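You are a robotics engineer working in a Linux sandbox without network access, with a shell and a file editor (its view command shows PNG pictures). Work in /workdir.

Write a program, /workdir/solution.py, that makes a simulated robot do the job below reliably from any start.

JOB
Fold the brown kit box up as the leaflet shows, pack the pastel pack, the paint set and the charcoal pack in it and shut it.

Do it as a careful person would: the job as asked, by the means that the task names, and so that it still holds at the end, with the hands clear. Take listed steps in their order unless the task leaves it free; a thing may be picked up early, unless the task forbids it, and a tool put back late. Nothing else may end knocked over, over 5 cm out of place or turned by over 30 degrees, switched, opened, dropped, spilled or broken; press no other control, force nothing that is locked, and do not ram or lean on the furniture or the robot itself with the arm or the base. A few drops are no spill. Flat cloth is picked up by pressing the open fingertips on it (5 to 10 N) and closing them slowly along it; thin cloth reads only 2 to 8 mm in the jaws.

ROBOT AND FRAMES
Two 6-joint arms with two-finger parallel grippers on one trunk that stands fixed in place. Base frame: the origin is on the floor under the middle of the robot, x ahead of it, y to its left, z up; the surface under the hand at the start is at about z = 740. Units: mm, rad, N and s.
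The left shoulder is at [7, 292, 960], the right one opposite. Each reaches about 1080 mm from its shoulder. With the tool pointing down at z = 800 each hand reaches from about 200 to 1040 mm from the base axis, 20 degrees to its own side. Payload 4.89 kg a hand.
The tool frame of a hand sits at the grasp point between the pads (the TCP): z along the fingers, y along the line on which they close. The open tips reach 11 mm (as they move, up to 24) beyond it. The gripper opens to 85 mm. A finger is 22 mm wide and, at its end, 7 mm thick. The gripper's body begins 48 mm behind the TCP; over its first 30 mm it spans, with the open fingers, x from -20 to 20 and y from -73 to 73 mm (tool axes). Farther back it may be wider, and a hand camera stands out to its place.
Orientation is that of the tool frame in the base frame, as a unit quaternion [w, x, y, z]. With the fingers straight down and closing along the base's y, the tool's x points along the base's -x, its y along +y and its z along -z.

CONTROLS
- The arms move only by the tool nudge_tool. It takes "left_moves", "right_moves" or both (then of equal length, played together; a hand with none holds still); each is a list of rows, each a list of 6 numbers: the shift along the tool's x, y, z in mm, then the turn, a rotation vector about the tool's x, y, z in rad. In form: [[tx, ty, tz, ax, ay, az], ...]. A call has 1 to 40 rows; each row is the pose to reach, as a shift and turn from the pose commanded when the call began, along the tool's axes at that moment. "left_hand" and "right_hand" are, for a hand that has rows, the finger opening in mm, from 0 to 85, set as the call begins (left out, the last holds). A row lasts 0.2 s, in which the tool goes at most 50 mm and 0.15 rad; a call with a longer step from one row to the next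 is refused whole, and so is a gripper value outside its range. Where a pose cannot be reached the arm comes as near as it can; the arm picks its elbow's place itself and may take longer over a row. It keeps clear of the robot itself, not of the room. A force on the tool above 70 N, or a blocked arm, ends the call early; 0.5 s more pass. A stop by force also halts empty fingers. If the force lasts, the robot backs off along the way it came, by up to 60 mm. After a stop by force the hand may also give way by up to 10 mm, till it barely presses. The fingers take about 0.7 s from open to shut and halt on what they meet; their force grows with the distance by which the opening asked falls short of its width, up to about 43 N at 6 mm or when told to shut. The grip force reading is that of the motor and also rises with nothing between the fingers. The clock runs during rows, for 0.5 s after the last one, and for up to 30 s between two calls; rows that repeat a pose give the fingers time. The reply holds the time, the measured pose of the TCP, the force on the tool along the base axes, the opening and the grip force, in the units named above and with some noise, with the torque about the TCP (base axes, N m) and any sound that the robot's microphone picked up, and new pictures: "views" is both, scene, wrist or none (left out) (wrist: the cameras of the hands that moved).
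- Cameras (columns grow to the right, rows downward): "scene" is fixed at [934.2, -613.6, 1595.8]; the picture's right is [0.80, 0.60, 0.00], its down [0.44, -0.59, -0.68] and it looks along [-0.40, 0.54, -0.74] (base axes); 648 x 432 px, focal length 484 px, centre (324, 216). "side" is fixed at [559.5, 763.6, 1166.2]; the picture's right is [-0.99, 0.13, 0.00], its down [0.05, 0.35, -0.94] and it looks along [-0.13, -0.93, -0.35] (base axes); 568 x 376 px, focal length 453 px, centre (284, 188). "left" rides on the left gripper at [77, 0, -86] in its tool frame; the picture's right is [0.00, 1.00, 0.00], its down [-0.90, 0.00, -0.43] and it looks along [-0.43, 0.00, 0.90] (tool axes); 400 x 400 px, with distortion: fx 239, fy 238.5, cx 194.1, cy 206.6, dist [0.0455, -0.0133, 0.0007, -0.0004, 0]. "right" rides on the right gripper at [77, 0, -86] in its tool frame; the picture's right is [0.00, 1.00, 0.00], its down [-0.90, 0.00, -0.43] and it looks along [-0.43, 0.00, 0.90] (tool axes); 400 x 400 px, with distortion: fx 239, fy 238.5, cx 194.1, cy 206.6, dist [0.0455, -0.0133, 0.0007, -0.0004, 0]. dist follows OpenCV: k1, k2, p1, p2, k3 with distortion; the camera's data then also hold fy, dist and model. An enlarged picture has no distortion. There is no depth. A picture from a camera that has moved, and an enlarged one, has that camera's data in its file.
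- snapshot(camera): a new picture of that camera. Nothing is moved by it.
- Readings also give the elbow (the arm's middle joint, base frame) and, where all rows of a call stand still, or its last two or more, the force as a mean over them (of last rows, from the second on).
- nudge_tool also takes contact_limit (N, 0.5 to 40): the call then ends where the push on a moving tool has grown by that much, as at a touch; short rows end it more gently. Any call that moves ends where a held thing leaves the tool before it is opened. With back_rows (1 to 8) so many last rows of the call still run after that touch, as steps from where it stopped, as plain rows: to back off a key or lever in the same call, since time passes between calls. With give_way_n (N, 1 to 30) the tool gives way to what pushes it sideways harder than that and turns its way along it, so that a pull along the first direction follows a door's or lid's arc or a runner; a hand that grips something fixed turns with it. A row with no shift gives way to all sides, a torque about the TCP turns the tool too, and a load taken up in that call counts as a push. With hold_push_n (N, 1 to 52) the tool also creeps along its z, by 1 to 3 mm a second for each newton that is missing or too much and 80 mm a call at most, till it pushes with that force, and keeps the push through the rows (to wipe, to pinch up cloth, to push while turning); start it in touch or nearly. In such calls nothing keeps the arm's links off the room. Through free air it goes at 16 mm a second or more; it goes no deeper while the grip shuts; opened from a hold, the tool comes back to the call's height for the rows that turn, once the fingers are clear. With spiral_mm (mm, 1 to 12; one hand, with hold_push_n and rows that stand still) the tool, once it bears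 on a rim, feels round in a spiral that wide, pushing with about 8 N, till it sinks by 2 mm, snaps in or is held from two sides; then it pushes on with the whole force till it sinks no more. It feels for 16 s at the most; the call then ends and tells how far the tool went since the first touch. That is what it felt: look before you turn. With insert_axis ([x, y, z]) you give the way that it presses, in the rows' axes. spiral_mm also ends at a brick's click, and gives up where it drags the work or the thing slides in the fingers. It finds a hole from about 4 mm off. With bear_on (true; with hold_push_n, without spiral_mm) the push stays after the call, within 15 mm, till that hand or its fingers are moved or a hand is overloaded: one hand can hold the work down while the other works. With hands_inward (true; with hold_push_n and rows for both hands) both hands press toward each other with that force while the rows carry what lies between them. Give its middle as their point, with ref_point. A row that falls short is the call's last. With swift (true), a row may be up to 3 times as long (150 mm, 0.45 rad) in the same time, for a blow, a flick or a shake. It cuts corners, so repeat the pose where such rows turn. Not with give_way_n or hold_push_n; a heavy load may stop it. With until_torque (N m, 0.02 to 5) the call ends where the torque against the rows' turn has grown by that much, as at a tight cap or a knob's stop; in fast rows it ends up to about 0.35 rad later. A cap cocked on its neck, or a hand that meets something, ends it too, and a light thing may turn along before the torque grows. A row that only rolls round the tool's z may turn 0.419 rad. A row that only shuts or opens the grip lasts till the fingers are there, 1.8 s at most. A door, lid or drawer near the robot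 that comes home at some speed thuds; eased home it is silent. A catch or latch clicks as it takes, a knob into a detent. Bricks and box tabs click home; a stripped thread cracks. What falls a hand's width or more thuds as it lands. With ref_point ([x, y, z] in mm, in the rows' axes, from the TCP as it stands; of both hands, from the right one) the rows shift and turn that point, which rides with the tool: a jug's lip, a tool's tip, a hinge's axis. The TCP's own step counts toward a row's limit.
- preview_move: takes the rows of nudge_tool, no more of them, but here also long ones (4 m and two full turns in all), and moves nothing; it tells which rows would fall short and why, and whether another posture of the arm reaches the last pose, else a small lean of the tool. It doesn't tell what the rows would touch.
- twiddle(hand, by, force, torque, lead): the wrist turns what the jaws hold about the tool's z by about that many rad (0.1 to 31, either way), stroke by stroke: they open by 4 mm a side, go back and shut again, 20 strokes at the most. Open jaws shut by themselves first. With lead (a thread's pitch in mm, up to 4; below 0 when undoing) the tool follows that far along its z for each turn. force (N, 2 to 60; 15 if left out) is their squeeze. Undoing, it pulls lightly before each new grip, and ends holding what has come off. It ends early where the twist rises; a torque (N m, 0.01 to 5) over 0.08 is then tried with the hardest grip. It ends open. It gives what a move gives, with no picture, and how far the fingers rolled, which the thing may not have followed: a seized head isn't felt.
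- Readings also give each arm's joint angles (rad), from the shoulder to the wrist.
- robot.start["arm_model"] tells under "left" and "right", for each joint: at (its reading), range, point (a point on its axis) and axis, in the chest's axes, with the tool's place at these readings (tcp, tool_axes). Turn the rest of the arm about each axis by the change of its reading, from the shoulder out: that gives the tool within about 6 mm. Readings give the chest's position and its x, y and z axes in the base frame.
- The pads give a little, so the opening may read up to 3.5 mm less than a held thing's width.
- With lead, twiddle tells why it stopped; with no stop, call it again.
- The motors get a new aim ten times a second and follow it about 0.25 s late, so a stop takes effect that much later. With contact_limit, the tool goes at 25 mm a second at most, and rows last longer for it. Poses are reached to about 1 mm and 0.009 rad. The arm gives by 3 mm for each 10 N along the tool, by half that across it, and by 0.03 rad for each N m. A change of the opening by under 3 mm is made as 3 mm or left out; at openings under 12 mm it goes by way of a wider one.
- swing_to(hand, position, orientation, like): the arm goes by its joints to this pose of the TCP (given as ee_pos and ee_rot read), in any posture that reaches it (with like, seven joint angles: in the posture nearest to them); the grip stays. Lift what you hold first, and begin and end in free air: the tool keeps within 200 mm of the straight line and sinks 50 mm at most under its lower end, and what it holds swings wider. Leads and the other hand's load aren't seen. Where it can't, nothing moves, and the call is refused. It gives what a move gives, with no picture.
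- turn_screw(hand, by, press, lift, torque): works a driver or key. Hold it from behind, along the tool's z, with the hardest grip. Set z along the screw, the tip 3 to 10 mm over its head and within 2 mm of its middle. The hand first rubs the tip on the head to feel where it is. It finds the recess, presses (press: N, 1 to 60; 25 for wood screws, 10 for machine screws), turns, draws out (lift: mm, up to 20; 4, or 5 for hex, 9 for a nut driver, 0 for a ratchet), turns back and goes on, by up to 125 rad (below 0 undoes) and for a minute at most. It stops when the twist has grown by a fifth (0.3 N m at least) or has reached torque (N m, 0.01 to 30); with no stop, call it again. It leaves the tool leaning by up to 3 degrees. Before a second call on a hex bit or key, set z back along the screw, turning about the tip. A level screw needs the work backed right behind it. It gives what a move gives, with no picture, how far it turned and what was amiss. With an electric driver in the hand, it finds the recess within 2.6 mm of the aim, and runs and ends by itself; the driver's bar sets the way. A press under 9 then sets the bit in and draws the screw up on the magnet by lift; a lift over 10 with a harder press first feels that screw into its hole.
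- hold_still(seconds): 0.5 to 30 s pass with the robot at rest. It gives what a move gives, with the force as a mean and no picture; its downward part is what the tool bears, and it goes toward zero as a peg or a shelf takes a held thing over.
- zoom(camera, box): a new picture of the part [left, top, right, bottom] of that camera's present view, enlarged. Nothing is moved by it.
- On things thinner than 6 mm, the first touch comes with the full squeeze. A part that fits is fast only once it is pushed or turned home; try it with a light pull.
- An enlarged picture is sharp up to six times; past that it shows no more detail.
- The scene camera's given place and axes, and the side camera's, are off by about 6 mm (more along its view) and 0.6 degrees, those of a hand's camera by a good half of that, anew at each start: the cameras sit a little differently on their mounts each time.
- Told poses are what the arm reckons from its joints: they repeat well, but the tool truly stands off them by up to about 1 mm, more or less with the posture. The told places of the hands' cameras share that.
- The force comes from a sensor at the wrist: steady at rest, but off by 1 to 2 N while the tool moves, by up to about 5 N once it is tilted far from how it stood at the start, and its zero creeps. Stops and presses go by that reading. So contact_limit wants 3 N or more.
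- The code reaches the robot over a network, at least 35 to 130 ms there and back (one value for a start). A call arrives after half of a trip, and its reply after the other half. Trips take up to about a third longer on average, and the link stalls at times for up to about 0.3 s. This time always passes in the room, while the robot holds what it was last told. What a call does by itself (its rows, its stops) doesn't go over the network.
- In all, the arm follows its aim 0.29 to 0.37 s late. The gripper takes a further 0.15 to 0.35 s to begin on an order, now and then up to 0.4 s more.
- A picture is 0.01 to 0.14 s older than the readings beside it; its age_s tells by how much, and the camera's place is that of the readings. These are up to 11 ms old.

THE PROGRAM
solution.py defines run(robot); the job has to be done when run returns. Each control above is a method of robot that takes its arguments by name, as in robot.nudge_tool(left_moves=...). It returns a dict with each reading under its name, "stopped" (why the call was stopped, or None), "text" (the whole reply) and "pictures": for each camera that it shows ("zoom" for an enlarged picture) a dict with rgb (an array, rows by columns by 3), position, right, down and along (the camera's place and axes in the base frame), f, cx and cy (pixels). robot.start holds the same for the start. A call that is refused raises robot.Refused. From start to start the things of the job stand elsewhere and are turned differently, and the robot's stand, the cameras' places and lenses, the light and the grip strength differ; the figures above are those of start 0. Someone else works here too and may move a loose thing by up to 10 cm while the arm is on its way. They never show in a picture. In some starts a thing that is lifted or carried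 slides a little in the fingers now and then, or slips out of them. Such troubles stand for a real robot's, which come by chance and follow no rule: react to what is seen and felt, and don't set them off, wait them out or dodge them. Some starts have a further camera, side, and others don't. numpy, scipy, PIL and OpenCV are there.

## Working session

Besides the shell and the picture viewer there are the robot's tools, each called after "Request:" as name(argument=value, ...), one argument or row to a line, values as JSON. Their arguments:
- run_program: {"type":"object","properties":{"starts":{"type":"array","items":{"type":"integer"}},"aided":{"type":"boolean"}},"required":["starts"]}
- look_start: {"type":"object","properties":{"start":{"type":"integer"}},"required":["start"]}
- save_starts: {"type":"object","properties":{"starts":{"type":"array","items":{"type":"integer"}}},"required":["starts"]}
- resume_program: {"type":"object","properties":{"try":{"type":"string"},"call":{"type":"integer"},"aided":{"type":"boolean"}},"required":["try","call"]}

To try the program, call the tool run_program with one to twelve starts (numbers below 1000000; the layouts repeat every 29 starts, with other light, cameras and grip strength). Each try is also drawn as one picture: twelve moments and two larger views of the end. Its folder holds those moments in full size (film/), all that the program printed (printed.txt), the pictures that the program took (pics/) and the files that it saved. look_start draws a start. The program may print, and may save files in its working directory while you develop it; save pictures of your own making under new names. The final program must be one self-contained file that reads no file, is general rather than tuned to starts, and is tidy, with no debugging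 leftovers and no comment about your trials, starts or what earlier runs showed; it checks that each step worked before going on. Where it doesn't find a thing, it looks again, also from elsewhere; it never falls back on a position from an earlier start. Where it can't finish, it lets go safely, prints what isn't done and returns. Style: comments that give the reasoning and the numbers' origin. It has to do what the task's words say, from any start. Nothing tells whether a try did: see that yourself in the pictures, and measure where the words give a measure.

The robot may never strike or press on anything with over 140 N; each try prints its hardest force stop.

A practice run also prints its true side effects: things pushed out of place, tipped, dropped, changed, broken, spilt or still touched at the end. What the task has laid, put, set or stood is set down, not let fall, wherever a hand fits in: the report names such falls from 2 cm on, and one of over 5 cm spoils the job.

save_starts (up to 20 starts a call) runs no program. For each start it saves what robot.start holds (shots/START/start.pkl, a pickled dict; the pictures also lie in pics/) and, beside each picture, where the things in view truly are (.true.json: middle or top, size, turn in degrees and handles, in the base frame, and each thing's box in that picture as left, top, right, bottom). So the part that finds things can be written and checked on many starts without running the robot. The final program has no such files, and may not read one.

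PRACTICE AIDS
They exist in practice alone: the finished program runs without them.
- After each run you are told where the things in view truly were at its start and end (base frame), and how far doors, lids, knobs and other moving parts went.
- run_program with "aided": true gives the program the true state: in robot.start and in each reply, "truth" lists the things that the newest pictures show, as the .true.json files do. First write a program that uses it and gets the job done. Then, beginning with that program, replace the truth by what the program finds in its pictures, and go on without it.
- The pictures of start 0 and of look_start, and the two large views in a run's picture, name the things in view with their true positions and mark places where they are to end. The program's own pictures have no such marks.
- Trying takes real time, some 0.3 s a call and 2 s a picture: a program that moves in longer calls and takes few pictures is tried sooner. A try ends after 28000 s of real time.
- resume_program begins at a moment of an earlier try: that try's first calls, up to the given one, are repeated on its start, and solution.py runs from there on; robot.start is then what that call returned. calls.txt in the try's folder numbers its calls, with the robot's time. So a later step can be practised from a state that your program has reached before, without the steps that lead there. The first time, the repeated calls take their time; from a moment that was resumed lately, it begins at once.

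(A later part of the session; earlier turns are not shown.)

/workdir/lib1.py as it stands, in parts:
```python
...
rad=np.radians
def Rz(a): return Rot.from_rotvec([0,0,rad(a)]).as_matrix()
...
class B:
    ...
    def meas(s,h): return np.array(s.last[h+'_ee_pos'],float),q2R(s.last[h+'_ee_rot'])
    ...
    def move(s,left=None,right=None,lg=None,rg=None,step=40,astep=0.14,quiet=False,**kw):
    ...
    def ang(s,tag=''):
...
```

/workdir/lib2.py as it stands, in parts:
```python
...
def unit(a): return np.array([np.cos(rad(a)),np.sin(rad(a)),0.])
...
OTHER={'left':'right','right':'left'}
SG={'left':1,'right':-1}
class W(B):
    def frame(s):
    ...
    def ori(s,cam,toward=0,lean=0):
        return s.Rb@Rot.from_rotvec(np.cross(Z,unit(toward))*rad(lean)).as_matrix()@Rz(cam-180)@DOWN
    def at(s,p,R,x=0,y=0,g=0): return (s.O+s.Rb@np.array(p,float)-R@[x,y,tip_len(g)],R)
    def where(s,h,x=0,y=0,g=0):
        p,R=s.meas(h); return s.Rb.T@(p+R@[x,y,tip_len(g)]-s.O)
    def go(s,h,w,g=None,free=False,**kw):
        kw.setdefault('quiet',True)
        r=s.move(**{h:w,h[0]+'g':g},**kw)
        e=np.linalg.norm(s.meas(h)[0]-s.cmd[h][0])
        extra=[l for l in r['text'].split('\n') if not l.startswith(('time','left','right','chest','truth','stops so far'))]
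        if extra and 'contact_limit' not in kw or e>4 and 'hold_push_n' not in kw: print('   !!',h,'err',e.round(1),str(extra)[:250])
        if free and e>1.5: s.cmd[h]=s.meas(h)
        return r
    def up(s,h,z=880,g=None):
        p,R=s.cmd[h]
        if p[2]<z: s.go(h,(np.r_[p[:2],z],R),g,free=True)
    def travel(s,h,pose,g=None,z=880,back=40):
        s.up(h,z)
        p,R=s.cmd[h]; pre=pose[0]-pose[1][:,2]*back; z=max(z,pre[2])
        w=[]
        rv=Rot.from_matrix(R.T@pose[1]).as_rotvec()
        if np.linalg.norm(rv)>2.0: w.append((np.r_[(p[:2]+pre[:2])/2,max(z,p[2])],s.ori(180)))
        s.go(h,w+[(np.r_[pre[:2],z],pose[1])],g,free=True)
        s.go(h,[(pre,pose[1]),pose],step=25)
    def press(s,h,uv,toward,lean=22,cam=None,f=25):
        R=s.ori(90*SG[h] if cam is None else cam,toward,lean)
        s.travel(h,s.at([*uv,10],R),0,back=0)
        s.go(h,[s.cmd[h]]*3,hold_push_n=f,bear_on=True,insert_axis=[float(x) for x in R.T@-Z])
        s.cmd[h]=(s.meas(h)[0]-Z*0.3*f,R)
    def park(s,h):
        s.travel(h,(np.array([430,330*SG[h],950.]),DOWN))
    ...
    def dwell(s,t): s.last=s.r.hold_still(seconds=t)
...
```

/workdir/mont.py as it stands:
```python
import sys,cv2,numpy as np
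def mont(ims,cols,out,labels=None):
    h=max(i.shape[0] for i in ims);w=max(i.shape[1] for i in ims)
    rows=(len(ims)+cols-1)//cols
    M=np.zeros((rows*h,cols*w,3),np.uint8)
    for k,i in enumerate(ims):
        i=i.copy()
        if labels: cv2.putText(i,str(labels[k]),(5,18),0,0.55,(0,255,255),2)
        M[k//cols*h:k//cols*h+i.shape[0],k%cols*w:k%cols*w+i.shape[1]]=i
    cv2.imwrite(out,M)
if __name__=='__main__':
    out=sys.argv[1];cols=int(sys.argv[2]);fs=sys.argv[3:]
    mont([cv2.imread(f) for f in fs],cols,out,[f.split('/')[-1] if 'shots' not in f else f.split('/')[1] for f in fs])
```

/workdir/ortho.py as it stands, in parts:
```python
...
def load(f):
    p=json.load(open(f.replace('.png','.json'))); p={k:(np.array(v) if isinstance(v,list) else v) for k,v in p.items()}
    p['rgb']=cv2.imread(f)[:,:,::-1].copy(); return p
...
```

```bash
cd /workdir; cat > lib3.py <<'E'
TIPPTS=np.array([[sx*x,sy*y,-z] for x,y,z in((11,6,0),(11,13,6)) for sx in(1,-1) for sy in(1,-1)])
class X(W):
    def lean(s,cam,lu,lv):
        return s.ori(cam,np.degrees(np.arctan2(lv,lu)),np.hypot(lu,lv))
    def Fb(s,h): return s.Rb.T@s.F(h)
    def engage(s,h,P,out,want=6):
        """P(gap,z): pose with the toe gap mm outside the edge."""
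        s.travel(h,P(6,6),0); s.go(h,[P(6,5)]*3); F0=s.Fb(h)
        s.go(h,P(6,-6),contact_limit=4,step=2)
        z=s.where(h,x=-11)[2]; N=(s.Fb(h)-F0)[2]
        zc=z-0.5
        s.go(h,[P(6,zc)]*3); N2=(s.Fb(h)-F0)[2]
        zc+=np.clip((N2-2)/3.3,-1,1)
        gap=-1.5; log=[]
        s.go(h,[P(4,zc),P(gap,zc)]+[P(gap,zc)]*2,step=2)
        for k in range(7):
            F=s.Fb(h)-F0; log.append((round(F@out,1),round(F[2],1)))
            if F@out>want+1.0*max(F[2],0): break
            gap-=0.8; s.go(h,[P(gap,zc)]*3)
        print('  engage',h,'z',z.round(1),'N',N.round(1),N2.round(1),'zc',zc.round(1),'gap',round(gap,1),[tuple(map(float,l)) for l in log])
        return z,gap,F0
    def fold2(s,h,P,ddeg,L,peak,r=38,dwell=12,cam=None):
        P=np.array([*P,0.]); d=unit(ddeg); cam=ddeg if cam is None else cam
        R=s.ori(cam,ddeg+180,2); x=-11 if cam==ddeg else 11
        TT=lambda a,z:s.at(P+d*a+Z*z,R,x=x)
        for k in range(3):
            z,gap,F0=s.engage(h,lambda g,z:TT(L+g,z),d)
            def C(th):
                a=rad(th)
                if th<=90:
                    o=np.interp(th,[0,40,90],[0,0,L-r]); pu=np.interp(th,[0,35,55],[-gap,-gap,-0.8])
                    return TT(L*np.cos(a)-pu,z+L*np.sin(a)-o)
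                return TT(r*np.cos(a)+0.8*np.sin(a),z+0.8+r*np.sin(a)-0.8*np.cos(a)+np.interp(th,[150,180],[0,1.2]))
            s.go(h,[C(t) for t in np.arange(0,21,2)]+[C(20)]*2); s.ang('20')
            if (s.Fb(h)-F0)@d>2.5: break
        s.go(h,[C(t) for t in np.arange(22,61,2)]+[C(t) for t in np.arange(65,peak,5)]+[C(peak)]*2); s.ang('peak')
        s.dwell(dwell)
        s.go(h,[C(t) for t in np.arange(peak,59,-8)]); s.ang('rest')
    def ear2(s,h,e,peak=168,dwell=2,r=44,z=5):
        sg=SG[h]; Hp=np.array([e*62.4,sg*86.5,0])
        def C(phi,off=0):
            a=rad(phi); d=np.array([e*np.cos(a),-sg*np.sin(a),0]); m=np.array([e*np.sin(a),sg*np.cos(a),0])
            R=s.lean(90*sg,25*m[0],12*m[1]); pts=TIPPTS@(s.Rb.T@R).T
            return s.at(Hp+d*r+m*(0.8+off-(pts@m).min())+Z*(z-pts[:,2].min()),R)
        s.travel(h,C(0,16),0)
        s.go(h,[C(p) for p in np.arange(0,61,6)]); s.ang('60')
        s.go(h,[C(p) for p in np.arange(66,peak,6)]+[C(peak)]*2); s.ang('peak')
        s.dwell(dwell)
        s.go(h,[C(p) for p in np.arange(peak,69,-10)]); s.ang('rest')
    def front_up(s,h,r=82,over=60,dwell=6):
        sg=SG[h]; out=np.array([0,sg,0.]); ve=84-3*(r-57.7)/52
        def C(th,psi=0,gap=0,z=0):
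            R=s.ori(90*sg,90*sg,np.interp(th,[0,15,50],[-2,-2,6]))
            a=rad(th); b=rad(th+psi/2); c=rad(th+psi)
            u=-64.7-53*np.cos(a)-4.7*np.cos(b)-(r-57.7)*np.cos(c); w=53*np.sin(a)+4.7*np.sin(b)+(r-57.7)*np.sin(c)
            return s.at([u,sg*(ve+gap),z+w],R,x=-11)
        for k in range(3):
            z,gap,F0=s.engage(h,lambda g,z:C(0,0,g,z),out)
            s.go(h,[C(t,0,gap,z) for t in np.arange(0,15,1.5)]+[C(15,0,gap,z)]*2); s.ang('15')
            if (s.Fb(h)-F0)@out>2.5: break
        s.go(h,[C(t,0,gap,z) for t in np.arange(18,61,3)]); s.ang('60')
        s.go(h,[C(t,0,gap,z) for t in np.arange(63,91,3)]); s.ang('90')
        s.go(h,[C(90,p,gap,z) for p in np.arange(0,over+1,6)]); s.ang('over')
        s.dwell(dwell)
        s.go(h,[C(90-35*k,over*(1-.6*k),gap,z) for k in np.linspace(0,1,10)]+[C(55,over*.4,12,z)]); s.ang('rest')
E
cat lib1.py lib2.py lib3.py > solution.py; cat >> solution.py <<'E'
def run(robot):
    b=X(robot); b.frame()
    b.move(left=b.at([0,200,200],b.ori(180)),right=b.at([0,-120,200],b.ori(180)),lg=0,rg=0,views='both',quiet=True); b.frame()
    for h in H:
        sg=SG[h]
        b.press(OTHER[h],(0,-35*sg),-90*sg)
        b.fold2(h,(0,86*sg),90*sg,53.3,143)
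        for e in (-1,1): b.ear2(h,e)
        if h=='left': b.park('left'); b.park('right')
    print('calls',b.n)
    b.front_up('right')
    b.park('right')
    b.last=robot.snapshot(camera='side')
E
```

```text
(no output)
```

Request:
run_program(
  starts=[2],
  aided=true,
)

```text
start 2: the program ran to its end; ended at 223 s after 84 calls; force stops 0; side effects: kit box is still touched; picture: runs/017_start2/film.png
truly, at the start (base frame, mm): brown kit box middle [425.0, -108.0, 741.0], turned -73.0 degrees; pastel pack middle [359.0, 138.0, 749.0], turned -92.0 degrees; brown kit box inside top [426.0, -108.0, 742.0], turned -73.0 degrees; paint set middle [342.0, -332.0, 748.0], turned 124.0 degrees; charcoal pack middle [499.0, -355.0, 748.0], turned -172.0 degrees; brown kit box left lid wing middle [568.0, 44.0, 741.0], turned to 0.0 degrees (shut 90.0, open 0.0); brown kit box lid middle [595.0, -55.0, 741.0], turned to -0.0 degrees (shut 90.0, open 0.0); brown kit box left back ear middle [478.0, 26.0, 741.0], turned to 0.0 degrees (shut 90.0, open 0.0); brown kit box back wall middle [512.0, -81.0, 741.0], turned to -0.0 degrees (shut 90.0, open 0.0); brown kit box lid flap middle [675.0, -30.0, 741.0], turned to -0.0 degrees (shut 90.0, open 0.0); brown kit box left side middle [391.0, 0.0, 741.0], turned to -0.0 degrees (shut 90.0, open 0.0); brown kit box right lid wing middle [629.0, -152.0, 741.0], turned to 0.0 degrees (shut 90.0, open 0.0); brown kit box right back ear middle [545.0, -188.0, 741.0], turned to 0.0 degrees (shut 90.0, open 0.0); brown kit box right side middle [458.0, -216.0, 741.0], turned to -0.0 degrees (shut 90.0, open 0.0); leaflet middle [860.0, -158.0, 873.0], turned -108.0 degrees; brown kit box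 left front ear middle [304.0, -28.0, 741.0], turned to -0.0 degrees (shut 90.0, open 0.0)
truly, at the end (base frame, mm): brown kit box middle [426.0, -109.0, 741.0], turned -74.0 degrees; pastel pack middle [359.0, 138.0, 749.0], turned -92.0 degrees; brown kit box inside top [427.0, -109.0, 742.0], turned -74.0 degrees; paint set middle [342.0, -332.0, 748.0], turned 124.0 degrees; charcoal pack middle [499.0, -355.0, 748.0], turned -172.0 degrees; brown kit box left side middle [400.0, -21.0, 767.0], turned to 78.4 degrees (shut 90.0, open 0.0); brown kit box left back ear middle [466.0, -31.0, 772.0], turned to 94.8 degrees (shut 90.0, open 0.0); brown kit box left front ear middle [351.0, -66.0, 773.0], turned to 94.5 degrees (shut 90.0, open 0.0); brown kit box back wall middle [514.0, -83.0, 741.0], turned to 0.0 degrees (shut 90.0, open 0.0); brown kit box front wall middle [339.0, -135.0, 741.0], turned to 0.4 degrees (shut 90.0, open 0.0); brown kit box wall top middle [311.0, -143.0, 741.0], turned to 0.7 degrees (shut 90.0, open 0.0); brown kit box inner wall middle [284.0, -151.0, 742.0], turned to 0.9 degrees (shut 90.0, open 0.0); brown kit box right side middle [458.0, -217.0, 744.0], turned to 6.4 degrees (shut 90.0, open 0.0); brown kit box right back ear middle [545.0, -191.0, 744.0], turned to -0.3 degrees (shut 90.0, open 0.0); brown kit box right front ear middle [370.0, -242.0, 744.0], turned to -0.2 degrees (shut 90.0, open 0.0); brown kit box lid middle [598.0, -58.0, 741.0], turned to -0.0 degrees (shut 90.0, open 0.0)
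truly, parts that move: brown kit box left lid wing turns from 90 (shut) to 0 (open) degrees: 0 at the start, 0 to 0 on the way, 0 at the end; brown kit box lid turns from 90 (shut) to 0 (open) degrees: -0 at the start, -0 to -0 on the way, -0 at the end; brown kit box left back ear turns from 90 (shut) to 0 (open) degrees: 0 at the start, -6.4 to 167.1 on the way, 94.8 at the end; brown kit box back wall turns from 90 (shut) to 0 (open) degrees: -0 at the start, -0 to -0 on the way, 0 at the end; brown kit box lid flap turns from 90 (shut) to 0 (open) degrees: -0 at the start, -0 to -0 on the way, -0 at the end; brown kit box left side turns from 90 (shut) to 0 (open) degrees: -0 at the start, -0 to 140.8 on the way, 78.4 at the end; brown kit box right lid wing turns from 90 (shut) to 0 (open) degrees: 0 at the start, 0 to 0 on the way, 0 at the end; brown kit box right back ear turns from 90 (shut) to 0 (open) degrees: 0 at the start, -0.3 to 0 on the way, -0.3 at the end
  engage left z 0.1 N -0.2 2.2 zc -0.3 gap -4.7 [(4.5, 3.6), (6.9, 4.1), (6.9, 4.0), (10.4, 5.0), (13.2, 5.5)]
  20 t29 L [-2. 11.  2.] R [-3. -2. 24.] lside=19
  peak t37 L [-2.  3.  3.] R [-2. -2. 24.] lbear=-5 lfear=-5 lside=140
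  rest t53 L [-0.  0.  0.] R [-2. -2. 24.] lbear=-1 lfear=-1 lside=84
  60 t61 L [-0.  1.  0.] R [-2. -1. 24.] lfear=54
  peak t65 L [ 0. -0.  0.] R [-2. -2. 24.] lfear=167 lside=79
  rest t71 L [0. 1. 1.] R [-2. -2. 24.] lfear=95
  60 t79 L [ 1.  1. -0.] R [-2. -1. 24.] lbear=57 lside=84
  peak t83 L [ 1. -0.  0.] R [-1. -1. 24.] lbear=167 lside=78
  rest t88 L [ 0. -0. -0.] R [-1. -1. 24.] lbear=95
  engage right z -0.0 N 0.1 2.2 zc -0.5 gap -2.3 [(8.0, 2.5), (10.3, 2.2)]
  20 t123 L [-1.  4. 24.] R [  4. -10.   2.] rside=20
  peak t131 L [-1.  3. 24.] R [ 0. -1.  0.] rside=8
  rest t147 L [-1.  2. 24.] R [ 0. -0.  0.]
   !! right err 22.7 []
  60 t153 L [-1.  3. 26.] R [ 0. -1.  1.] rside=6
   !! right err 19.4 []
  peak t158 L [-0.  2. 25.] R [-8.  5. 20.]
   !! right err 23.0 []
  rest t163 L [-1.  3. 25.] R [ 0. -1.  0.]
   !! right err 30.4 []
  60 t171 L [-2.  0. 25.] R [-0.  1. -0.]
  peak t175 L [-2.  0. 26.] R [ 0. -1.  0.]
  rest t181 L [-1.  1. 26.] R [-0.  1. -0.]
calls 60
  engage right z 0.0 N -0.5 2.2 zc -0.4 gap -2.3 [(8.3, 2.4), (9.0, 2.4)]
  15 t198 L [-1.  3. 26.] R [ 0. -6. -0.] fwall=14 walltop=2
  60 t202 L [-1.  3. 26.] R [-0. -0.  0.] fwall=0
  90 t204 L [-1.  2. 25.] R [-0. -0.  0.]
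  over t207 L [-1.  2. 26.] R [-0.  0.  0.]
  rest t217 L [-0.  2. 25.] R [-0. -1.  0.]
```

```bash
cd /workdir; ls runs | tail -3; cat runs/017_start2/calls.txt | awk '{printf "%s:%s ",$1,$2}'; python3 mont.py v/a.png 3 runs/017_start2/film/0[5-9]*.png runs/017_start2/film/10*.png; ls runs/017_start2/film
```

```text
015_start2
016_start2
017_start2
1:2.5 2:5.6 3:7.5 4:8.9 5:12.0 6:13.7 7:15.1 8:16.6 9:18.0 10:20.1 11:21.4 12:22.8 13:24.1 14:25.5 15:28.8 16:37.1 17:49.7 18:52.6 19:53.8 20:56.0 21:57.7 22:60.8 23:65.3 24:67.9 25:70.6 26:72.0 27:73.9 28:75.6 29:78.7 30:83.2 31:85.8 32:88.5 33:89.9 34:92.7 35:94.0 36:95.5 37:99.1 38:100.4 39:103.3 40:105.2 41:106.6 42:110.1 43:111.8 44:113.2 45:114.7 46:116.0 47:118.4 48:119.7 49:123.0 50:131.4 51:144.0 52:146.9 53:148.0 54:149.4 55:151.1 56:153.2 57:157.8 58:160.3 59:163.1 60:164.6 61:166.3 62:168.0 63:170.9 64:175.4 65:178.0 66:180.8 67:183.0 68:185.1 69:186.8 70:188.2 71:189.8 72:191.1 73:193.2 74:194.6 75:197.7 76:201.6 77:204.3 78:207.3 79:213.8 80:216.8 81:217.9 82:221.4 83:222.8 84:223.0 00_0s.png
01_8s.png
02_25s.png
03_50s.png
04_65s.png
05_86s.png
06_99s.png
07_118s.png
08_144s.png
09_163s.png
10_198s.png
11_223s.png
```

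View /workdir/v/a.png

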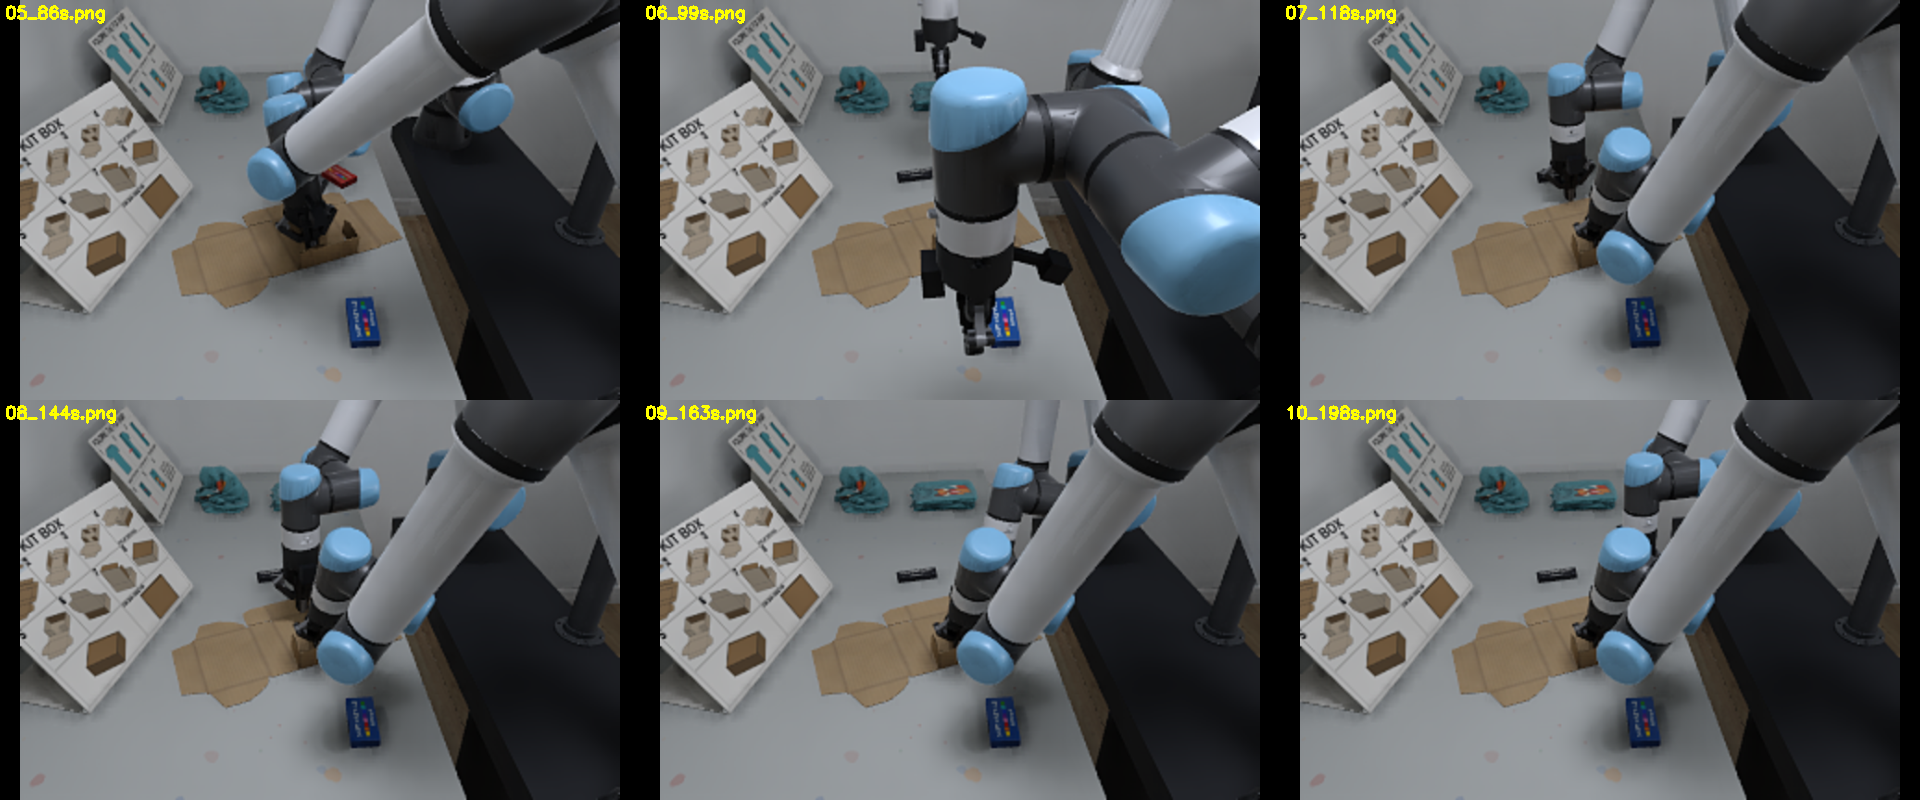

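```bash
cd /workdir; cat > kin.py <<'E'
import numpy as np,pickle,json,glob
from scipy.spatial.transform import Rotation as Rot
def fk(m,q):
    R=np.eye(3);t=np.zeros(3);P=[];A=[]
    for i in range(7):
        p=R@m['point'][i]+t;a=R@np.array(m['axis'][i]);P.append(p);A.append(a)
        D=Rot.from_rotvec(a*(q[i]-m['at'][i])).as_matrix();R=D@R;t=D@(t-p)+p
    return R@m['tcp']+t+[0,0,960],R@np.array(m['tool_axes']).T,np.array(P)+[0,0,960],np.array(A)
def ik(m,p,R,q=None):
    q=np.array(m['at'] if q is None else q,float)
    for k in range(60):
        t,Q,P,A=fk(m,q);e=np.r_[p-t,300*Rot.from_matrix(R@Q.T).as_rotvec()]
        if np.linalg.norm(e)<0.1:break
        J=np.vstack([np.cross(A,t-P).T,300*A.T]);d=np.linalg.solve(J.T@J+100*np.eye(7),J.T@e);q+=d*min(1,0.4/np.abs(d).max())
    return q,np.linalg.norm(e)
def layout(n):
    T={}
    for f in glob.glob(f'shots/{n}/pics/*.true.json'):
        t=json.load(open(f));t=t if isinstance(t,list) else t['things']
        for x in t:T[x['name']]=x
    return T
E
python3 - <<'E'
from kin import *
exec(open('lib1.py').read());exec(open('lib2.py').read());exec(open('lib3.py').read())
M=pickle.load(open('shots/2/start.pkl','rb'))['arm_model']
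b=X.__new__(X)
for n in range(29):
    T=layout(n);t=T['brown kit box'];b.O=np.array(t['centre'][:2]+[740.]);b.yaw=t['yaw']+90;b.Rb=Rz(b.yaw)
    out=[]
    for h in H:
        sg=SG[h]
        for p,R in(([0,150*sg,0],b.lean(90*sg,0,0)),([-110,100*sg,0],b.lean(90*sg,-6,10*sg)),([-110,100*sg,0],b.lean(90*sg,-18,8*sg)),([-165,95*sg,0],b.lean(90*sg,0,0)),([-165,95*sg,0],b.lean(90*sg,0,15*sg))):
            q,e=ik(M[h],*b.at(p,R));out.append(f"{q[3]:.2f}"+('!' if e>1 else ''))
        out.append('|')
    L=T.get('leaflet');c=b.Rb.T@(np.array(L['centre'])-b.O)
    print(n,b.O[:2],round(b.yaw),*out,'leaf',c[:2].round(),round(L['yaw']+90-b.yaw),[ (b.Rb.T@(np.array(T[k]['centre'])-b.O))[:2].round().astype(int).tolist() for k in('pastel pack','paint set','charcoal pack') if k in T])
E
```

```text
Traceback (most recent call last):
  File "<stdin>", line 13, in <module>
TypeError: 'NoneType' object is not subscriptable
```

```bash
cd /workdir; cat lib1.py lib2.py lib3.py > solution.py; cat >> solution.py <<'E'
def run(robot):
    s=X(robot); s.last=robot.snapshot(camera='side'); s.last=robot.hold_still(seconds=0.5); s.frame(); h='right'
    P=np.array([0,-86,0.]); d=unit(-90); R=s.ori(-90,90,2); L=53.3; r=38
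    TT=lambda a,z:s.at(P+d*a+Z*z,R,x=-11)
    s.go(h,TT(L+10,10),free=True)
    z,gap,F0=s.engage(h,lambda g,z:TT(L+g,z),d)
    for zz in(-2,-4,-6,-8,-10):
        s.go(h,[TT(L+gap,zz)]*3); print(zz,s.where(h,x=-11),s.Fb(h)-F0)
    for zz in(-6,-3,-1,0,1,2):
        s.go(h,[TT(L+gap,zz)]*3); print(zz,s.where(h,x=-11),s.Fb(h)-F0,s.A('right side'))
    for th in range(5,66,5):
        a=rad(th); s.go(h,[TT(L*np.cos(a)+gap,z+L*np.sin(a))]*3); w=s.where(h,x=-11); A=s.A('right side')
        print(th,w,s.Fb(h)-F0,A,'e',round(w[2]-(0.8+L*np.sin(rad(A))-0.8*np.cos(rad(A))),2))
    print(robot.preview_move(right_moves=[[0,-100,0,0,0,0],[0,-100,0,0.44,0,0],[0,-100,0,-0.44,0,0]])['text'][:600])
E
```

```text
(no output)
```

Request:
resume_program(
  try="017_start2",
  call=43,
  aided=true,
)

```text
start 2: the program ran to its end; ended at 159 s after 37 calls; force stops 0; side effects: kit box is still touched; kit box right side is still touched; picture: runs/018_start2/film.png
truly, at the start (base frame, mm): brown kit box middle [425.0, -108.0, 741.0], turned -73.0 degrees; pastel pack middle [359.0, 138.0, 749.0], turned -92.0 degrees; brown kit box inside top [426.0, -108.0, 742.0], turned -73.0 degrees; paint set middle [342.0, -332.0, 748.0], turned 124.0 degrees; charcoal pack middle [499.0, -355.0, 748.0], turned -172.0 degrees; brown kit box left lid wing middle [568.0, 44.0, 741.0], turned to 0.0 degrees (shut 90.0, open 0.0); brown kit box lid middle [595.0, -55.0, 741.0], turned to -0.0 degrees (shut 90.0, open 0.0); brown kit box left back ear middle [478.0, 26.0, 741.0], turned to 0.0 degrees (shut 90.0, open 0.0); brown kit box back wall middle [512.0, -81.0, 741.0], turned to -0.0 degrees (shut 90.0, open 0.0); brown kit box lid flap middle [675.0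, -30.0, 741.0], turned to -0.0 degrees (shut 90.0, open 0.0); brown kit box left side middle [391.0, 0.0, 741.0], turned to -0.0 degrees (shut 90.0, open 0.0); brown kit box right lid wing middle [629.0, -152.0, 741.0], turned to 0.0 degrees (shut 90.0, open 0.0); brown kit box right back ear middle [545.0, -188.0, 741.0], turned to 0.0 degrees (shut 90.0, open 0.0); brown kit box right side middle [458.0, -216.0, 741.0], turned to -0.0 degrees (shut 90.0, open 0.0); leaflet middle [860.0, -158.0, 873.0], turned -108.0 degrees; brown kit box left front ear middle [304.0, -28.0, 741.0], turned to -0.0 degrees (shut 90.0, open 0.0)
truly, at the end (base frame, mm): brown kit box middle [426.0, -109.0, 741.0], turned -73.0 degrees; pastel pack middle [359.0, 138.0, 749.0], turned -92.0 degrees; brown kit box inside top [427.0, -108.0, 742.0], turned -73.0 degrees; paint set middle [342.0, -332.0, 748.0], turned 124.0 degrees; charcoal pack middle [499.0, -355.0, 748.0], turned -172.0 degrees; brown kit box left side middle [399.0, -21.0, 767.0], turned to 78.4 degrees (shut 90.0, open 0.0); brown kit box right side middle [455.0, -200.0, 766.0], turned to 67.6 degrees (shut 90.0, open 0.0); brown kit box left back ear middle [464.0, -30.0, 772.0], turned to 94.8 degrees (shut 90.0, open 0.0); brown kit box left front ear middle [350.0, -67.0, 773.0], turned to 94.5 degrees (shut 90.0, open 0.0); brown kit box right back ear middle [541.0, -173.0, 765.0], turned to 0.0 degrees (shut 90.0, open 0.0); brown kit box back wall middle [513.0, -81.0, 741.0], turned to 0.0 degrees (shut 90.0, open 0.0); brown kit box front wall middle [339.0, -136.0, 741.0], turned to -0.0 degrees (shut 90.0, open 0.0); brown kit box right front ear middle [367.0, -228.0, 765.0], turned to 0.0 degrees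 (shut 90.0, open 0.0); brown kit box wall top middle [311.0, -144.0, 741.0], turned to -0.0 degrees (shut 90.0, open 0.0); brown kit box inner wall middle [284.0, -153.0, 741.0], turned to -0.0 degrees (shut 90.0, open 0.0); brown kit box lid middle [597.0, -55.0, 741.0], turned to -0.0 degrees (shut 90.0, open 0.0)
truly, parts that move: brown kit box left lid wing turns from 90 (shut) to 0 (open) degrees: 0 at the start, 0 to 0 on the way, 0 at the end; brown kit box lid turns from 90 (shut) to 0 (open) degrees: -0 at the start, -0 to -0 on the way, -0 at the end; brown kit box left back ear turns from 90 (shut) to 0 (open) degrees: 0 at the start, -6.4 to 167.1 on the way, 94.8 at the end; brown kit box back wall turns from 90 (shut) to 0 (open) degrees: -0 at the start, -0 to -0 on the way, 0 at the end; brown kit box lid flap turns from 90 (shut) to 0 (open) degrees: -0 at the start, -0 to -0 on the way, -0 at the end; brown kit box left side turns from 90 (shut) to 0 (open) degrees: -0 at the start, -0 to 140.8 on the way, 78.4 at the end; brown kit box right lid wing turns from 90 (shut) to 0 (open) degrees: 0 at the start, 0 to 0 on the way, 0 at the end; brown kit box right back ear turns from 90 (shut) to 0 (open) degrees: 0 at the start, 0 to 0 on the way, 0 at the end
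  engage right z -0.0 N 0.0 1.8 zc -0.6 gap -3.1 [(6.3, 3.2), (7.9, 2.4), (10.5, 2.5)]
-2 [   0.2 -138.8    0.1] [ -0.3 -10.8   5.2]
   !! right err 4.8 []
-4 [   0.2 -138.8    0.1] [ -1.7 -10.9  10.8]
   !! right err 6.5 []
-6 [   0.3 -138.8   -0. ] [ -3.5 -11.2  16.4]
   !! right err 8.4 []
-8 [   0.2 -138.9   -0. ] [ -4.7 -11.4  21.7]
   !! right err 10.4 []
-10 [   0.2 -138.8    0. ] [ -5.8 -11.7  27.7]
   !! right err 6.5 []
-6 [   0.3 -138.8   -0. ] [ -3.3 -11.2  16.7] 0.0
-3 [   0.3 -138.8    0.1] [ -1.3 -10.6   8.3] 0.0
-1 [   0.3 -138.8    0.1] [  0.4 -10.7   2.7] 0.1
0 [   0.3 -138.7    0.1] [  0.4 -10.3   2.7] 0.1
1 [   0.4 -138.6    0.1] [  1.  -10.7  -0.2] 0.2
2 [   0.5 -138.5    1.2] [  0.4 -10.2  -0.2] 1.4
5 [   0.5 -138.2    4.3] [ 1.  -9.9 -0.1] 4.8 e -0.21
10 [   0.5 -137.7    8.4] [ 1.  -8.5 -0.5] 9.2 e -0.16
15 [   0.3 -136.6   13.5] [ 1.4 -7.3 -0.3] 14.9 e -0.25
20 [   0.5 -135.3   17.8] [-0.2 -9.   0.8] 19.8 e -0.33
25 [   0.7 -133.4   22.8] [ 1.3 -8.2  1.3] 25.6 e -0.33
30 [   0.6 -131.    27.1] [ 0.6 -7.3  2.1] 30.9 e -0.4
35 [   0.5 -128.3   31.7] [ 0.7 -7.4  2.6] 36.5 e -0.18
40 [   0.2 -125.2   35.4] [ 1.  -6.5  3.3] 41.8 e -0.32
45 [   0.6 -122.    39.1] [ 0.3 -5.8  3.5] 47.3 e -0.32
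50 [   0.3 -118.2   42.2] [ 1.5 -4.9  3.7] 52.5 e -0.39
55 [   0.4 -114.3   44.9] [-0.3 -5.   4.1] 57.8 e -0.55
60 [   0.3 -109.8   47.3] [ 0.1 -4.   3.6] 63.1 e -0.64
65 [   0.5 -106.4   49. ] [ 0.4 -3.   2.7] 67.6 e -0.73
every row is in reach
```

```bash
cd /workdir; cat > reach.py <<'E'
from kin import *
exec(open('lib1.py').read());exec(open('lib2.py').read());exec(open('lib3.py').read())
M=pickle.load(open('shots/2/start.pkl','rb'))['arm_model']
b=X.__new__(X)
for n in range(29):
    T=layout(n);t=T['brown kit box'];b.O=np.array(t['centre'][:2]+[740.]);b.yaw=t['yaw']+90;b.Rb=Rz(b.yaw)
    out=[]
    for h in H:
        sg=SG[h]
        for p,R in(([0,150*sg,0],b.lean(90*sg,0,0)),([-110,100*sg,0],b.lean(90*sg,-6,10*sg)),([-165,95*sg,0],b.lean(90*sg,0,0)),([-165,95*sg,0],b.lean(90*sg,0,15*sg))):
            q,e=ik(M[h],*b.at(p,R));out.append(f"{q[3]:.2f}"+('!' if e>1 else ''))
        out.append('|')
    L=T.get('leaflet')
    lf=f"leaf {(b.Rb.T@(np.array(L['centre'])-b.O))[:2].round()} {round(L['yaw']+90-b.yaw)}" if L else ''
    print(n,b.O[:2],round(b.yaw),*out,lf,[ (b.Rb.T@(np.array(T[k]['centre'])-b.O))[:2].round().astype(int).tolist() for k in('pastel pack','paint set','charcoal pack') if k in T])
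E
python3 reach.py
```

```text
0 [464. -84.] -35 1.80 2.21 2.27 2.29 | 2.49 2.56 2.41 2.60 |  [[-181, 184], [94, -213], [212, -148]]
1 [376.  52.] 19 2.58 2.70 2.56 2.76 | 2.19 2.53 2.50 2.62 | leaf [424. -77.] -13 [[90, 307], [-140, -191], [7, -226]]
2 [ 425. -108.] 17 2.16 2.25 2.11 2.31 | 2.33 2.71 2.74 2.78 | leaf [ 401. -175.] -35 [[9, 255], [-145, -190], [-1, -258]]
3 [423.   3.] 31 2.43 2.45 2.29 2.48 | 2.08 2.47 2.52 2.54 | leaf [ 321. -312.] -22 [[96, 221], [-214, -274], [-100, -308]]
4 [440.  -7.] 16 2.33 2.49 2.37 2.56 | 2.17 2.53 2.52 2.62 |  [[26, 241], [-168, -245], [-30, -238]]
5 [457. -26.] 0 2.18 2.46 2.39 2.55 | 2.26 2.56 2.50 2.65 | leaf [397.   2.] -5 [[-91, 216], [-63, -288], [52, -309]]
6 [417.  70.] -6 2.38 2.72 2.68 2.81 | 2.22 2.41 2.30 2.49 | leaf [434. -38.] 5 [[-38, 260], [-43, -301], [95, -248]]
7 [423. -63.] 8 2.23 2.41 2.30 2.48 | 2.34 2.69 2.66 2.78 |  [[18, 332], [-51, -214], [56, -254]]
8 [538. 137.] -20 2.02 2.42 2.50 2.48 | 1.88 2.01 1.87 2.07 |  [[-109, 175], [76, -388], [176, -262]]
9 [388.  44.] -10 2.39 2.72 2.68 2.81 | 2.34 2.50 2.37 2.56 | leaf [424. -68.] -7 [[-94, 198], [20, -274], [100, -346]]
10 [489.  53.] -17 2.10 2.48 2.51 2.56 | 2.14 2.30 2.18 2.37 | leaf [395. 119.] 27 [[-136, 146], [-4, -288], [145, -267]]
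11 [522. -60.] 21 2.07 2.21 2.09 2.28 | 1.99 2.38 2.44 2.46 |  [[31, 187], [-134, -239], [-57, -332]]
12 [ 450. -153.] -34 1.70 2.12 2.15 2.20 | 2.62 2.74 2.60 2.80 |  [[-248, 215], [80, -238], [175, -188]]
13 [417.  43.] 13 2.45 2.65 2.54 2.73 | 2.16 2.49 2.45 2.58 | leaf [ 358. -149.] -18 [[-24, 181], [-181, -236], [-30, -320]]
14 [424. -23.] 16 2.33 2.47 2.35 2.54 | 2.23 2.59 2.59 2.68 | leaf [ 414. -115.] -24 [[34, 206], [-154, -282], [-37, -293]]
15 [497. -56.] 38 2.17 2.15 1.99 2.18 | 1.92 2.31 2.42 2.36 |  [[128, 254], [-217, -119], [-161, -256]]
16 [419.   8.] 35 2.45 2.43 2.28 2.46 | 2.05 2.44 2.51 2.51 |  [[115, 288], [-202, -160], [-124, -262]]
17 [379. -51.] 15 2.36 2.46 2.33 2.52 | 2.38 2.74 2.72 2.83 | leaf [422. -51.] -18 [[59, 292], [-110, -284], [2, -293]]
18 [367. -23.] -6 2.34 2.62 2.54 2.71 | 2.49 2.70 2.59 2.78 | leaf [415. 137.] 4 [[-61, 298], [-44, -203], [80, -178]]
19 [450. -29.] 16 2.27 2.42 2.30 2.49 | 2.17 2.54 2.55 2.63 | leaf [392. -97.] -2 [[9, 242], [-152, -281], [-52, -324]]
20 [368.  31.] -27 2.29 2.67 2.70 2.75 | 2.45 2.44 2.29 2.47 | leaf [432. 118.] 35 [[-139, 189], [72, -279], [198, -219]]
21 [418. -42.] -15 2.14 2.48 2.45 2.57 | 2.46 2.64 2.52 2.71 | leaf [383.  59.] 10 [[-162, 260], [-14, -281], [128, -298]]
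22 [389. -15.] -4 2.32 2.60 2.53 2.69 | 2.42 2.66 2.56 2.74 | leaf [420. -35.] -1 [[-77, 261], [-55, -290], [45, -240]]
23 [448. -79.] -33 1.87 2.27 2.32 2.35 | 2.52 2.58 2.44 2.63 | leaf [409. 188.] 32 [[-127, 221], [133, -225], [187, -152]]
24 [468. -13.] 30 2.31 2.36 2.21 2.40 | 2.00 2.40 2.46 2.46 | leaf [ 349. -180.] -27 [[63, 283], [-214, -204], [-119, -281]]
25 [532.  55.] 12 2.19 2.46 2.38 2.54 | 1.86 2.23 2.22 2.33 |  [[16, 206], [-112, -280], [-15, -354]]
26 [463.   7.] -18 2.09 2.47 2.48 2.55 | 2.29 2.44 2.32 2.51 | leaf [420. 109.] 13 [[-88, 268], [42, -262], [178, -259]]
27 [474.  33.] 31 2.38 2.45 2.31 2.50 | 1.90 2.31 2.36 2.38 | leaf [ 322. -289.] -34 [[29, 204], [-194, -229], [-61, -260]]
28 [506. -55.] -33 1.76 2.18 2.25 2.26 | 2.35 2.43 2.29 2.49 |  [[-187, 118], [75, -264], [192, -282]]
```

```bash
cd /workdir; cat > lib3.py <<'E'
TIPPTS=np.array([[sx*x,sy*y,-z] for x,y,z in((11,6,0),(11,13,6)) for sx in(1,-1) for sy in(1,-1)])
class X(W):
    def lean(s,cam,lu,lv):
        return s.ori(cam,np.degrees(np.arctan2(lv,lu)),np.hypot(lu,lv))
    def Fb(s,h): return s.Rb.T@s.F(h)
    def engage(s,h,P,out,want=6,x=-11):
        s.travel(h,P(6,6),0); s.go(h,[P(6,5)]*3); F0=s.Fb(h)
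        s.go(h,P(6,-6),contact_limit=4,step=2)
        z=s.where(h,x=x)[2]
        zc=z-0.6; gap=-1.5; log=[]
        s.go(h,[P(6,zc),P(4,zc),P(gap,zc)]+[P(gap,zc)]*2,step=2)
        for k in range(7):
            F=s.Fb(h)-F0; log.append((round(F@out,1),round(F[2],1)))
            if F@out>want+1.0*max(F[2],0): break
            gap-=0.8; s.go(h,[P(gap,zc)]*3)
        s.move(**{h:[P(gap,z-3),P(gap,z-6),P(gap,z-6),P(gap,z-3),P(gap,z)]},quiet=True)
        print('  engage',h,'z',z.round(1),'gap',round(gap,1),[tuple(map(float,l)) for l in log])
        return z,gap,F0
    def fold2(s,h,P,ddeg,L,peak,r=38,dwell=12,cam=None):
        P=np.array([*P,0.]); d=unit(ddeg); cam=ddeg if cam is None else cam
        R=s.ori(cam,ddeg+180,2); x=-11 if cam==ddeg else 11
        TT=lambda a,z:s.at(P+d*a+Z*z,R,x=x)
        for k in range(3):
            z,gap,F0=s.engage(h,lambda g,z:TT(L+g,z),d,x=x)
            def C(th):
                a=rad(th)
                if th<=90:
                    o=np.interp(th,[0,40,90],[0,0,L-r]); pu=np.interp(th,[0,35,55],[-gap,-gap,-0.8])
                    return TT(L*np.cos(a)-pu,z+L*np.sin(a)-o)
                return TT(r*np.cos(a)+0.8*np.sin(a),z+0.8+r*np.sin(a)-0.8*np.cos(a)+np.interp(th,[150,180],[0,1.2]))
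            s.go(h,[C(t) for t in np.arange(0,37,3)]+[C(36)]*2); s.ang('36')
            if (s.Fb(h)-F0)@d>2.5: break
        s.go(h,[C(t) for t in np.arange(39,61,3)]+[C(t) for t in np.arange(65,peak,5)]+[C(peak)]*2); s.ang('peak')
        s.dwell(dwell)
        s.go(h,[C(t) for t in np.arange(peak,59,-8)]); s.ang('rest')
    def ear2(s,h,e,peak=158,dwell=6,r=44,z=5):
        sg=SG[h]; Hp=np.array([e*62.4,sg*86.5,0])
        def C(phi,off=0):
            a=rad(phi); d=np.array([e*np.cos(a),-sg*np.sin(a),0]); m=np.array([e*np.sin(a),sg*np.cos(a),0])
            roll=np.interp(phi,[0,45,135,180],[0,40,-40,0])
            R=s.lean(90*sg-e*sg*roll,np.interp(phi,[0,90,180],[12,6,12])*m[0],12*m[1]); pts=TIPPTS@(s.Rb.T@R).T
            return s.at(Hp+d*r+m*(0.8+off-(pts@m).min())+Z*(z-pts[:,2].min()),R)
        s.travel(h,C(0,16),0)
        s.go(h,[C(p) for p in np.arange(0,61,6)]); s.ang('60')
        s.go(h,[C(p) for p in np.arange(66,peak,6)]+[C(peak)]*2); s.ang('peak')
        s.dwell(dwell)
        s.go(h,[C(p) for p in np.arange(peak,59,-8)]); s.ang('rest')
    def front_up(s,h,r=82,over=60,dwell=6):
        sg=SG[h]; out=np.array([0,sg,0.]); ve=84-3*(r-57.7)/52
        def C(th,psi=0,gap=0,z=0):
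            R=s.ori(90*sg,90*sg,-2)
            a=rad(th); b=rad(th+psi/2); c=rad(th+psi)
            u=-64.7-53*np.cos(a)-4.7*np.cos(b)-(r-57.7)*np.cos(c); w=53*np.sin(a)+4.7*np.sin(b)+(r-57.7)*np.sin(c)
            return s.at([u,sg*(ve+gap),z+w],R,x=-11)
        z,gap,F0=s.engage(h,lambda g,z:C(0,0,g,z),out,want=5)
        for t0 in range(0,90,15):
            s.go(h,[C(t,0,gap,z) for t in np.arange(t0,t0+16,3)]+[C(t0+15,0,gap,z)]*2); s.ang(t0+15)
            gap-=np.clip((6-(s.Fb(h)-F0)@out)/3,-1,1)
        s.go(h,[C(90,p,gap,z) for p in np.arange(0,over+1,6)]); s.ang('over')
        s.dwell(dwell)
        s.go(h,[C(90-35*k,over*(1-.6*k),gap,z) for k in np.linspace(0,1,10)]+[C(55,over*.4,12,z)]); s.ang('rest')
    def roll_in(s,h,v=25,rho=33):
        sg=SG[h]; R=s.lean(90*sg,0,5*sg)
        G=lambda u,z,g=40:s.at([u,sg*v,z],R,g=g)
        s.travel(h,G(-180,62),40)
        s.go(h,[G(-150,62),G(-130,69),G(-112,72)],step=5); s.ang('upright')
        s.go(h,[G(-80,64),G(-52,58)],step=5); s.ang('level')
        s.go(h,[G(-50,48),G(-46,46)],step=3); s.ang('caught')
        for g in(36,31,26,21,16,12,7):
            z=53.5-np.sqrt(rho**2-(g-6.3)**2)
            s.go(h,[G(-65.5+g/2,z,g)]*3,g,step=4); s.ang(f"g{g} {s.last[h+'_finger_gap']} {s.last[h+'_grip_force']} {s.last.get('sound','')}")
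        s.go(h,[G(-65.5+3.2,z,20)]*3,20); s.ang('open')
        s.up(h); s.ang('up')
E
cat lib1.py lib2.py lib3.py > solution.py; cat >> solution.py <<'E'
def run(robot):
    b=X(robot); b.last=robot.snapshot(camera='side'); b.last=robot.hold_still(seconds=0.5); b.frame(); h='right'; sg=-1
    b.up(h); b.cmd['left']=(b.meas('left')[0]-Z*7.5,b.meas('left')[1])
    b.fold2(h,(0,86*sg),90*sg,53.3,144,dwell=25)
    for e in (-1,1): b.ear2(h,e)
    b.park('right'); b.up('left'); b.frame()
    b.press('left',(30,35),70,f=40)
    print('calls',b.n)
    b.front_up('right')
    b.frame(); print('calls',b.n)
    b.roll_in('right')
    b.park('right');b.park('left')
    b.last=robot.snapshot(camera='side')
E
```

```text
(no output)
```

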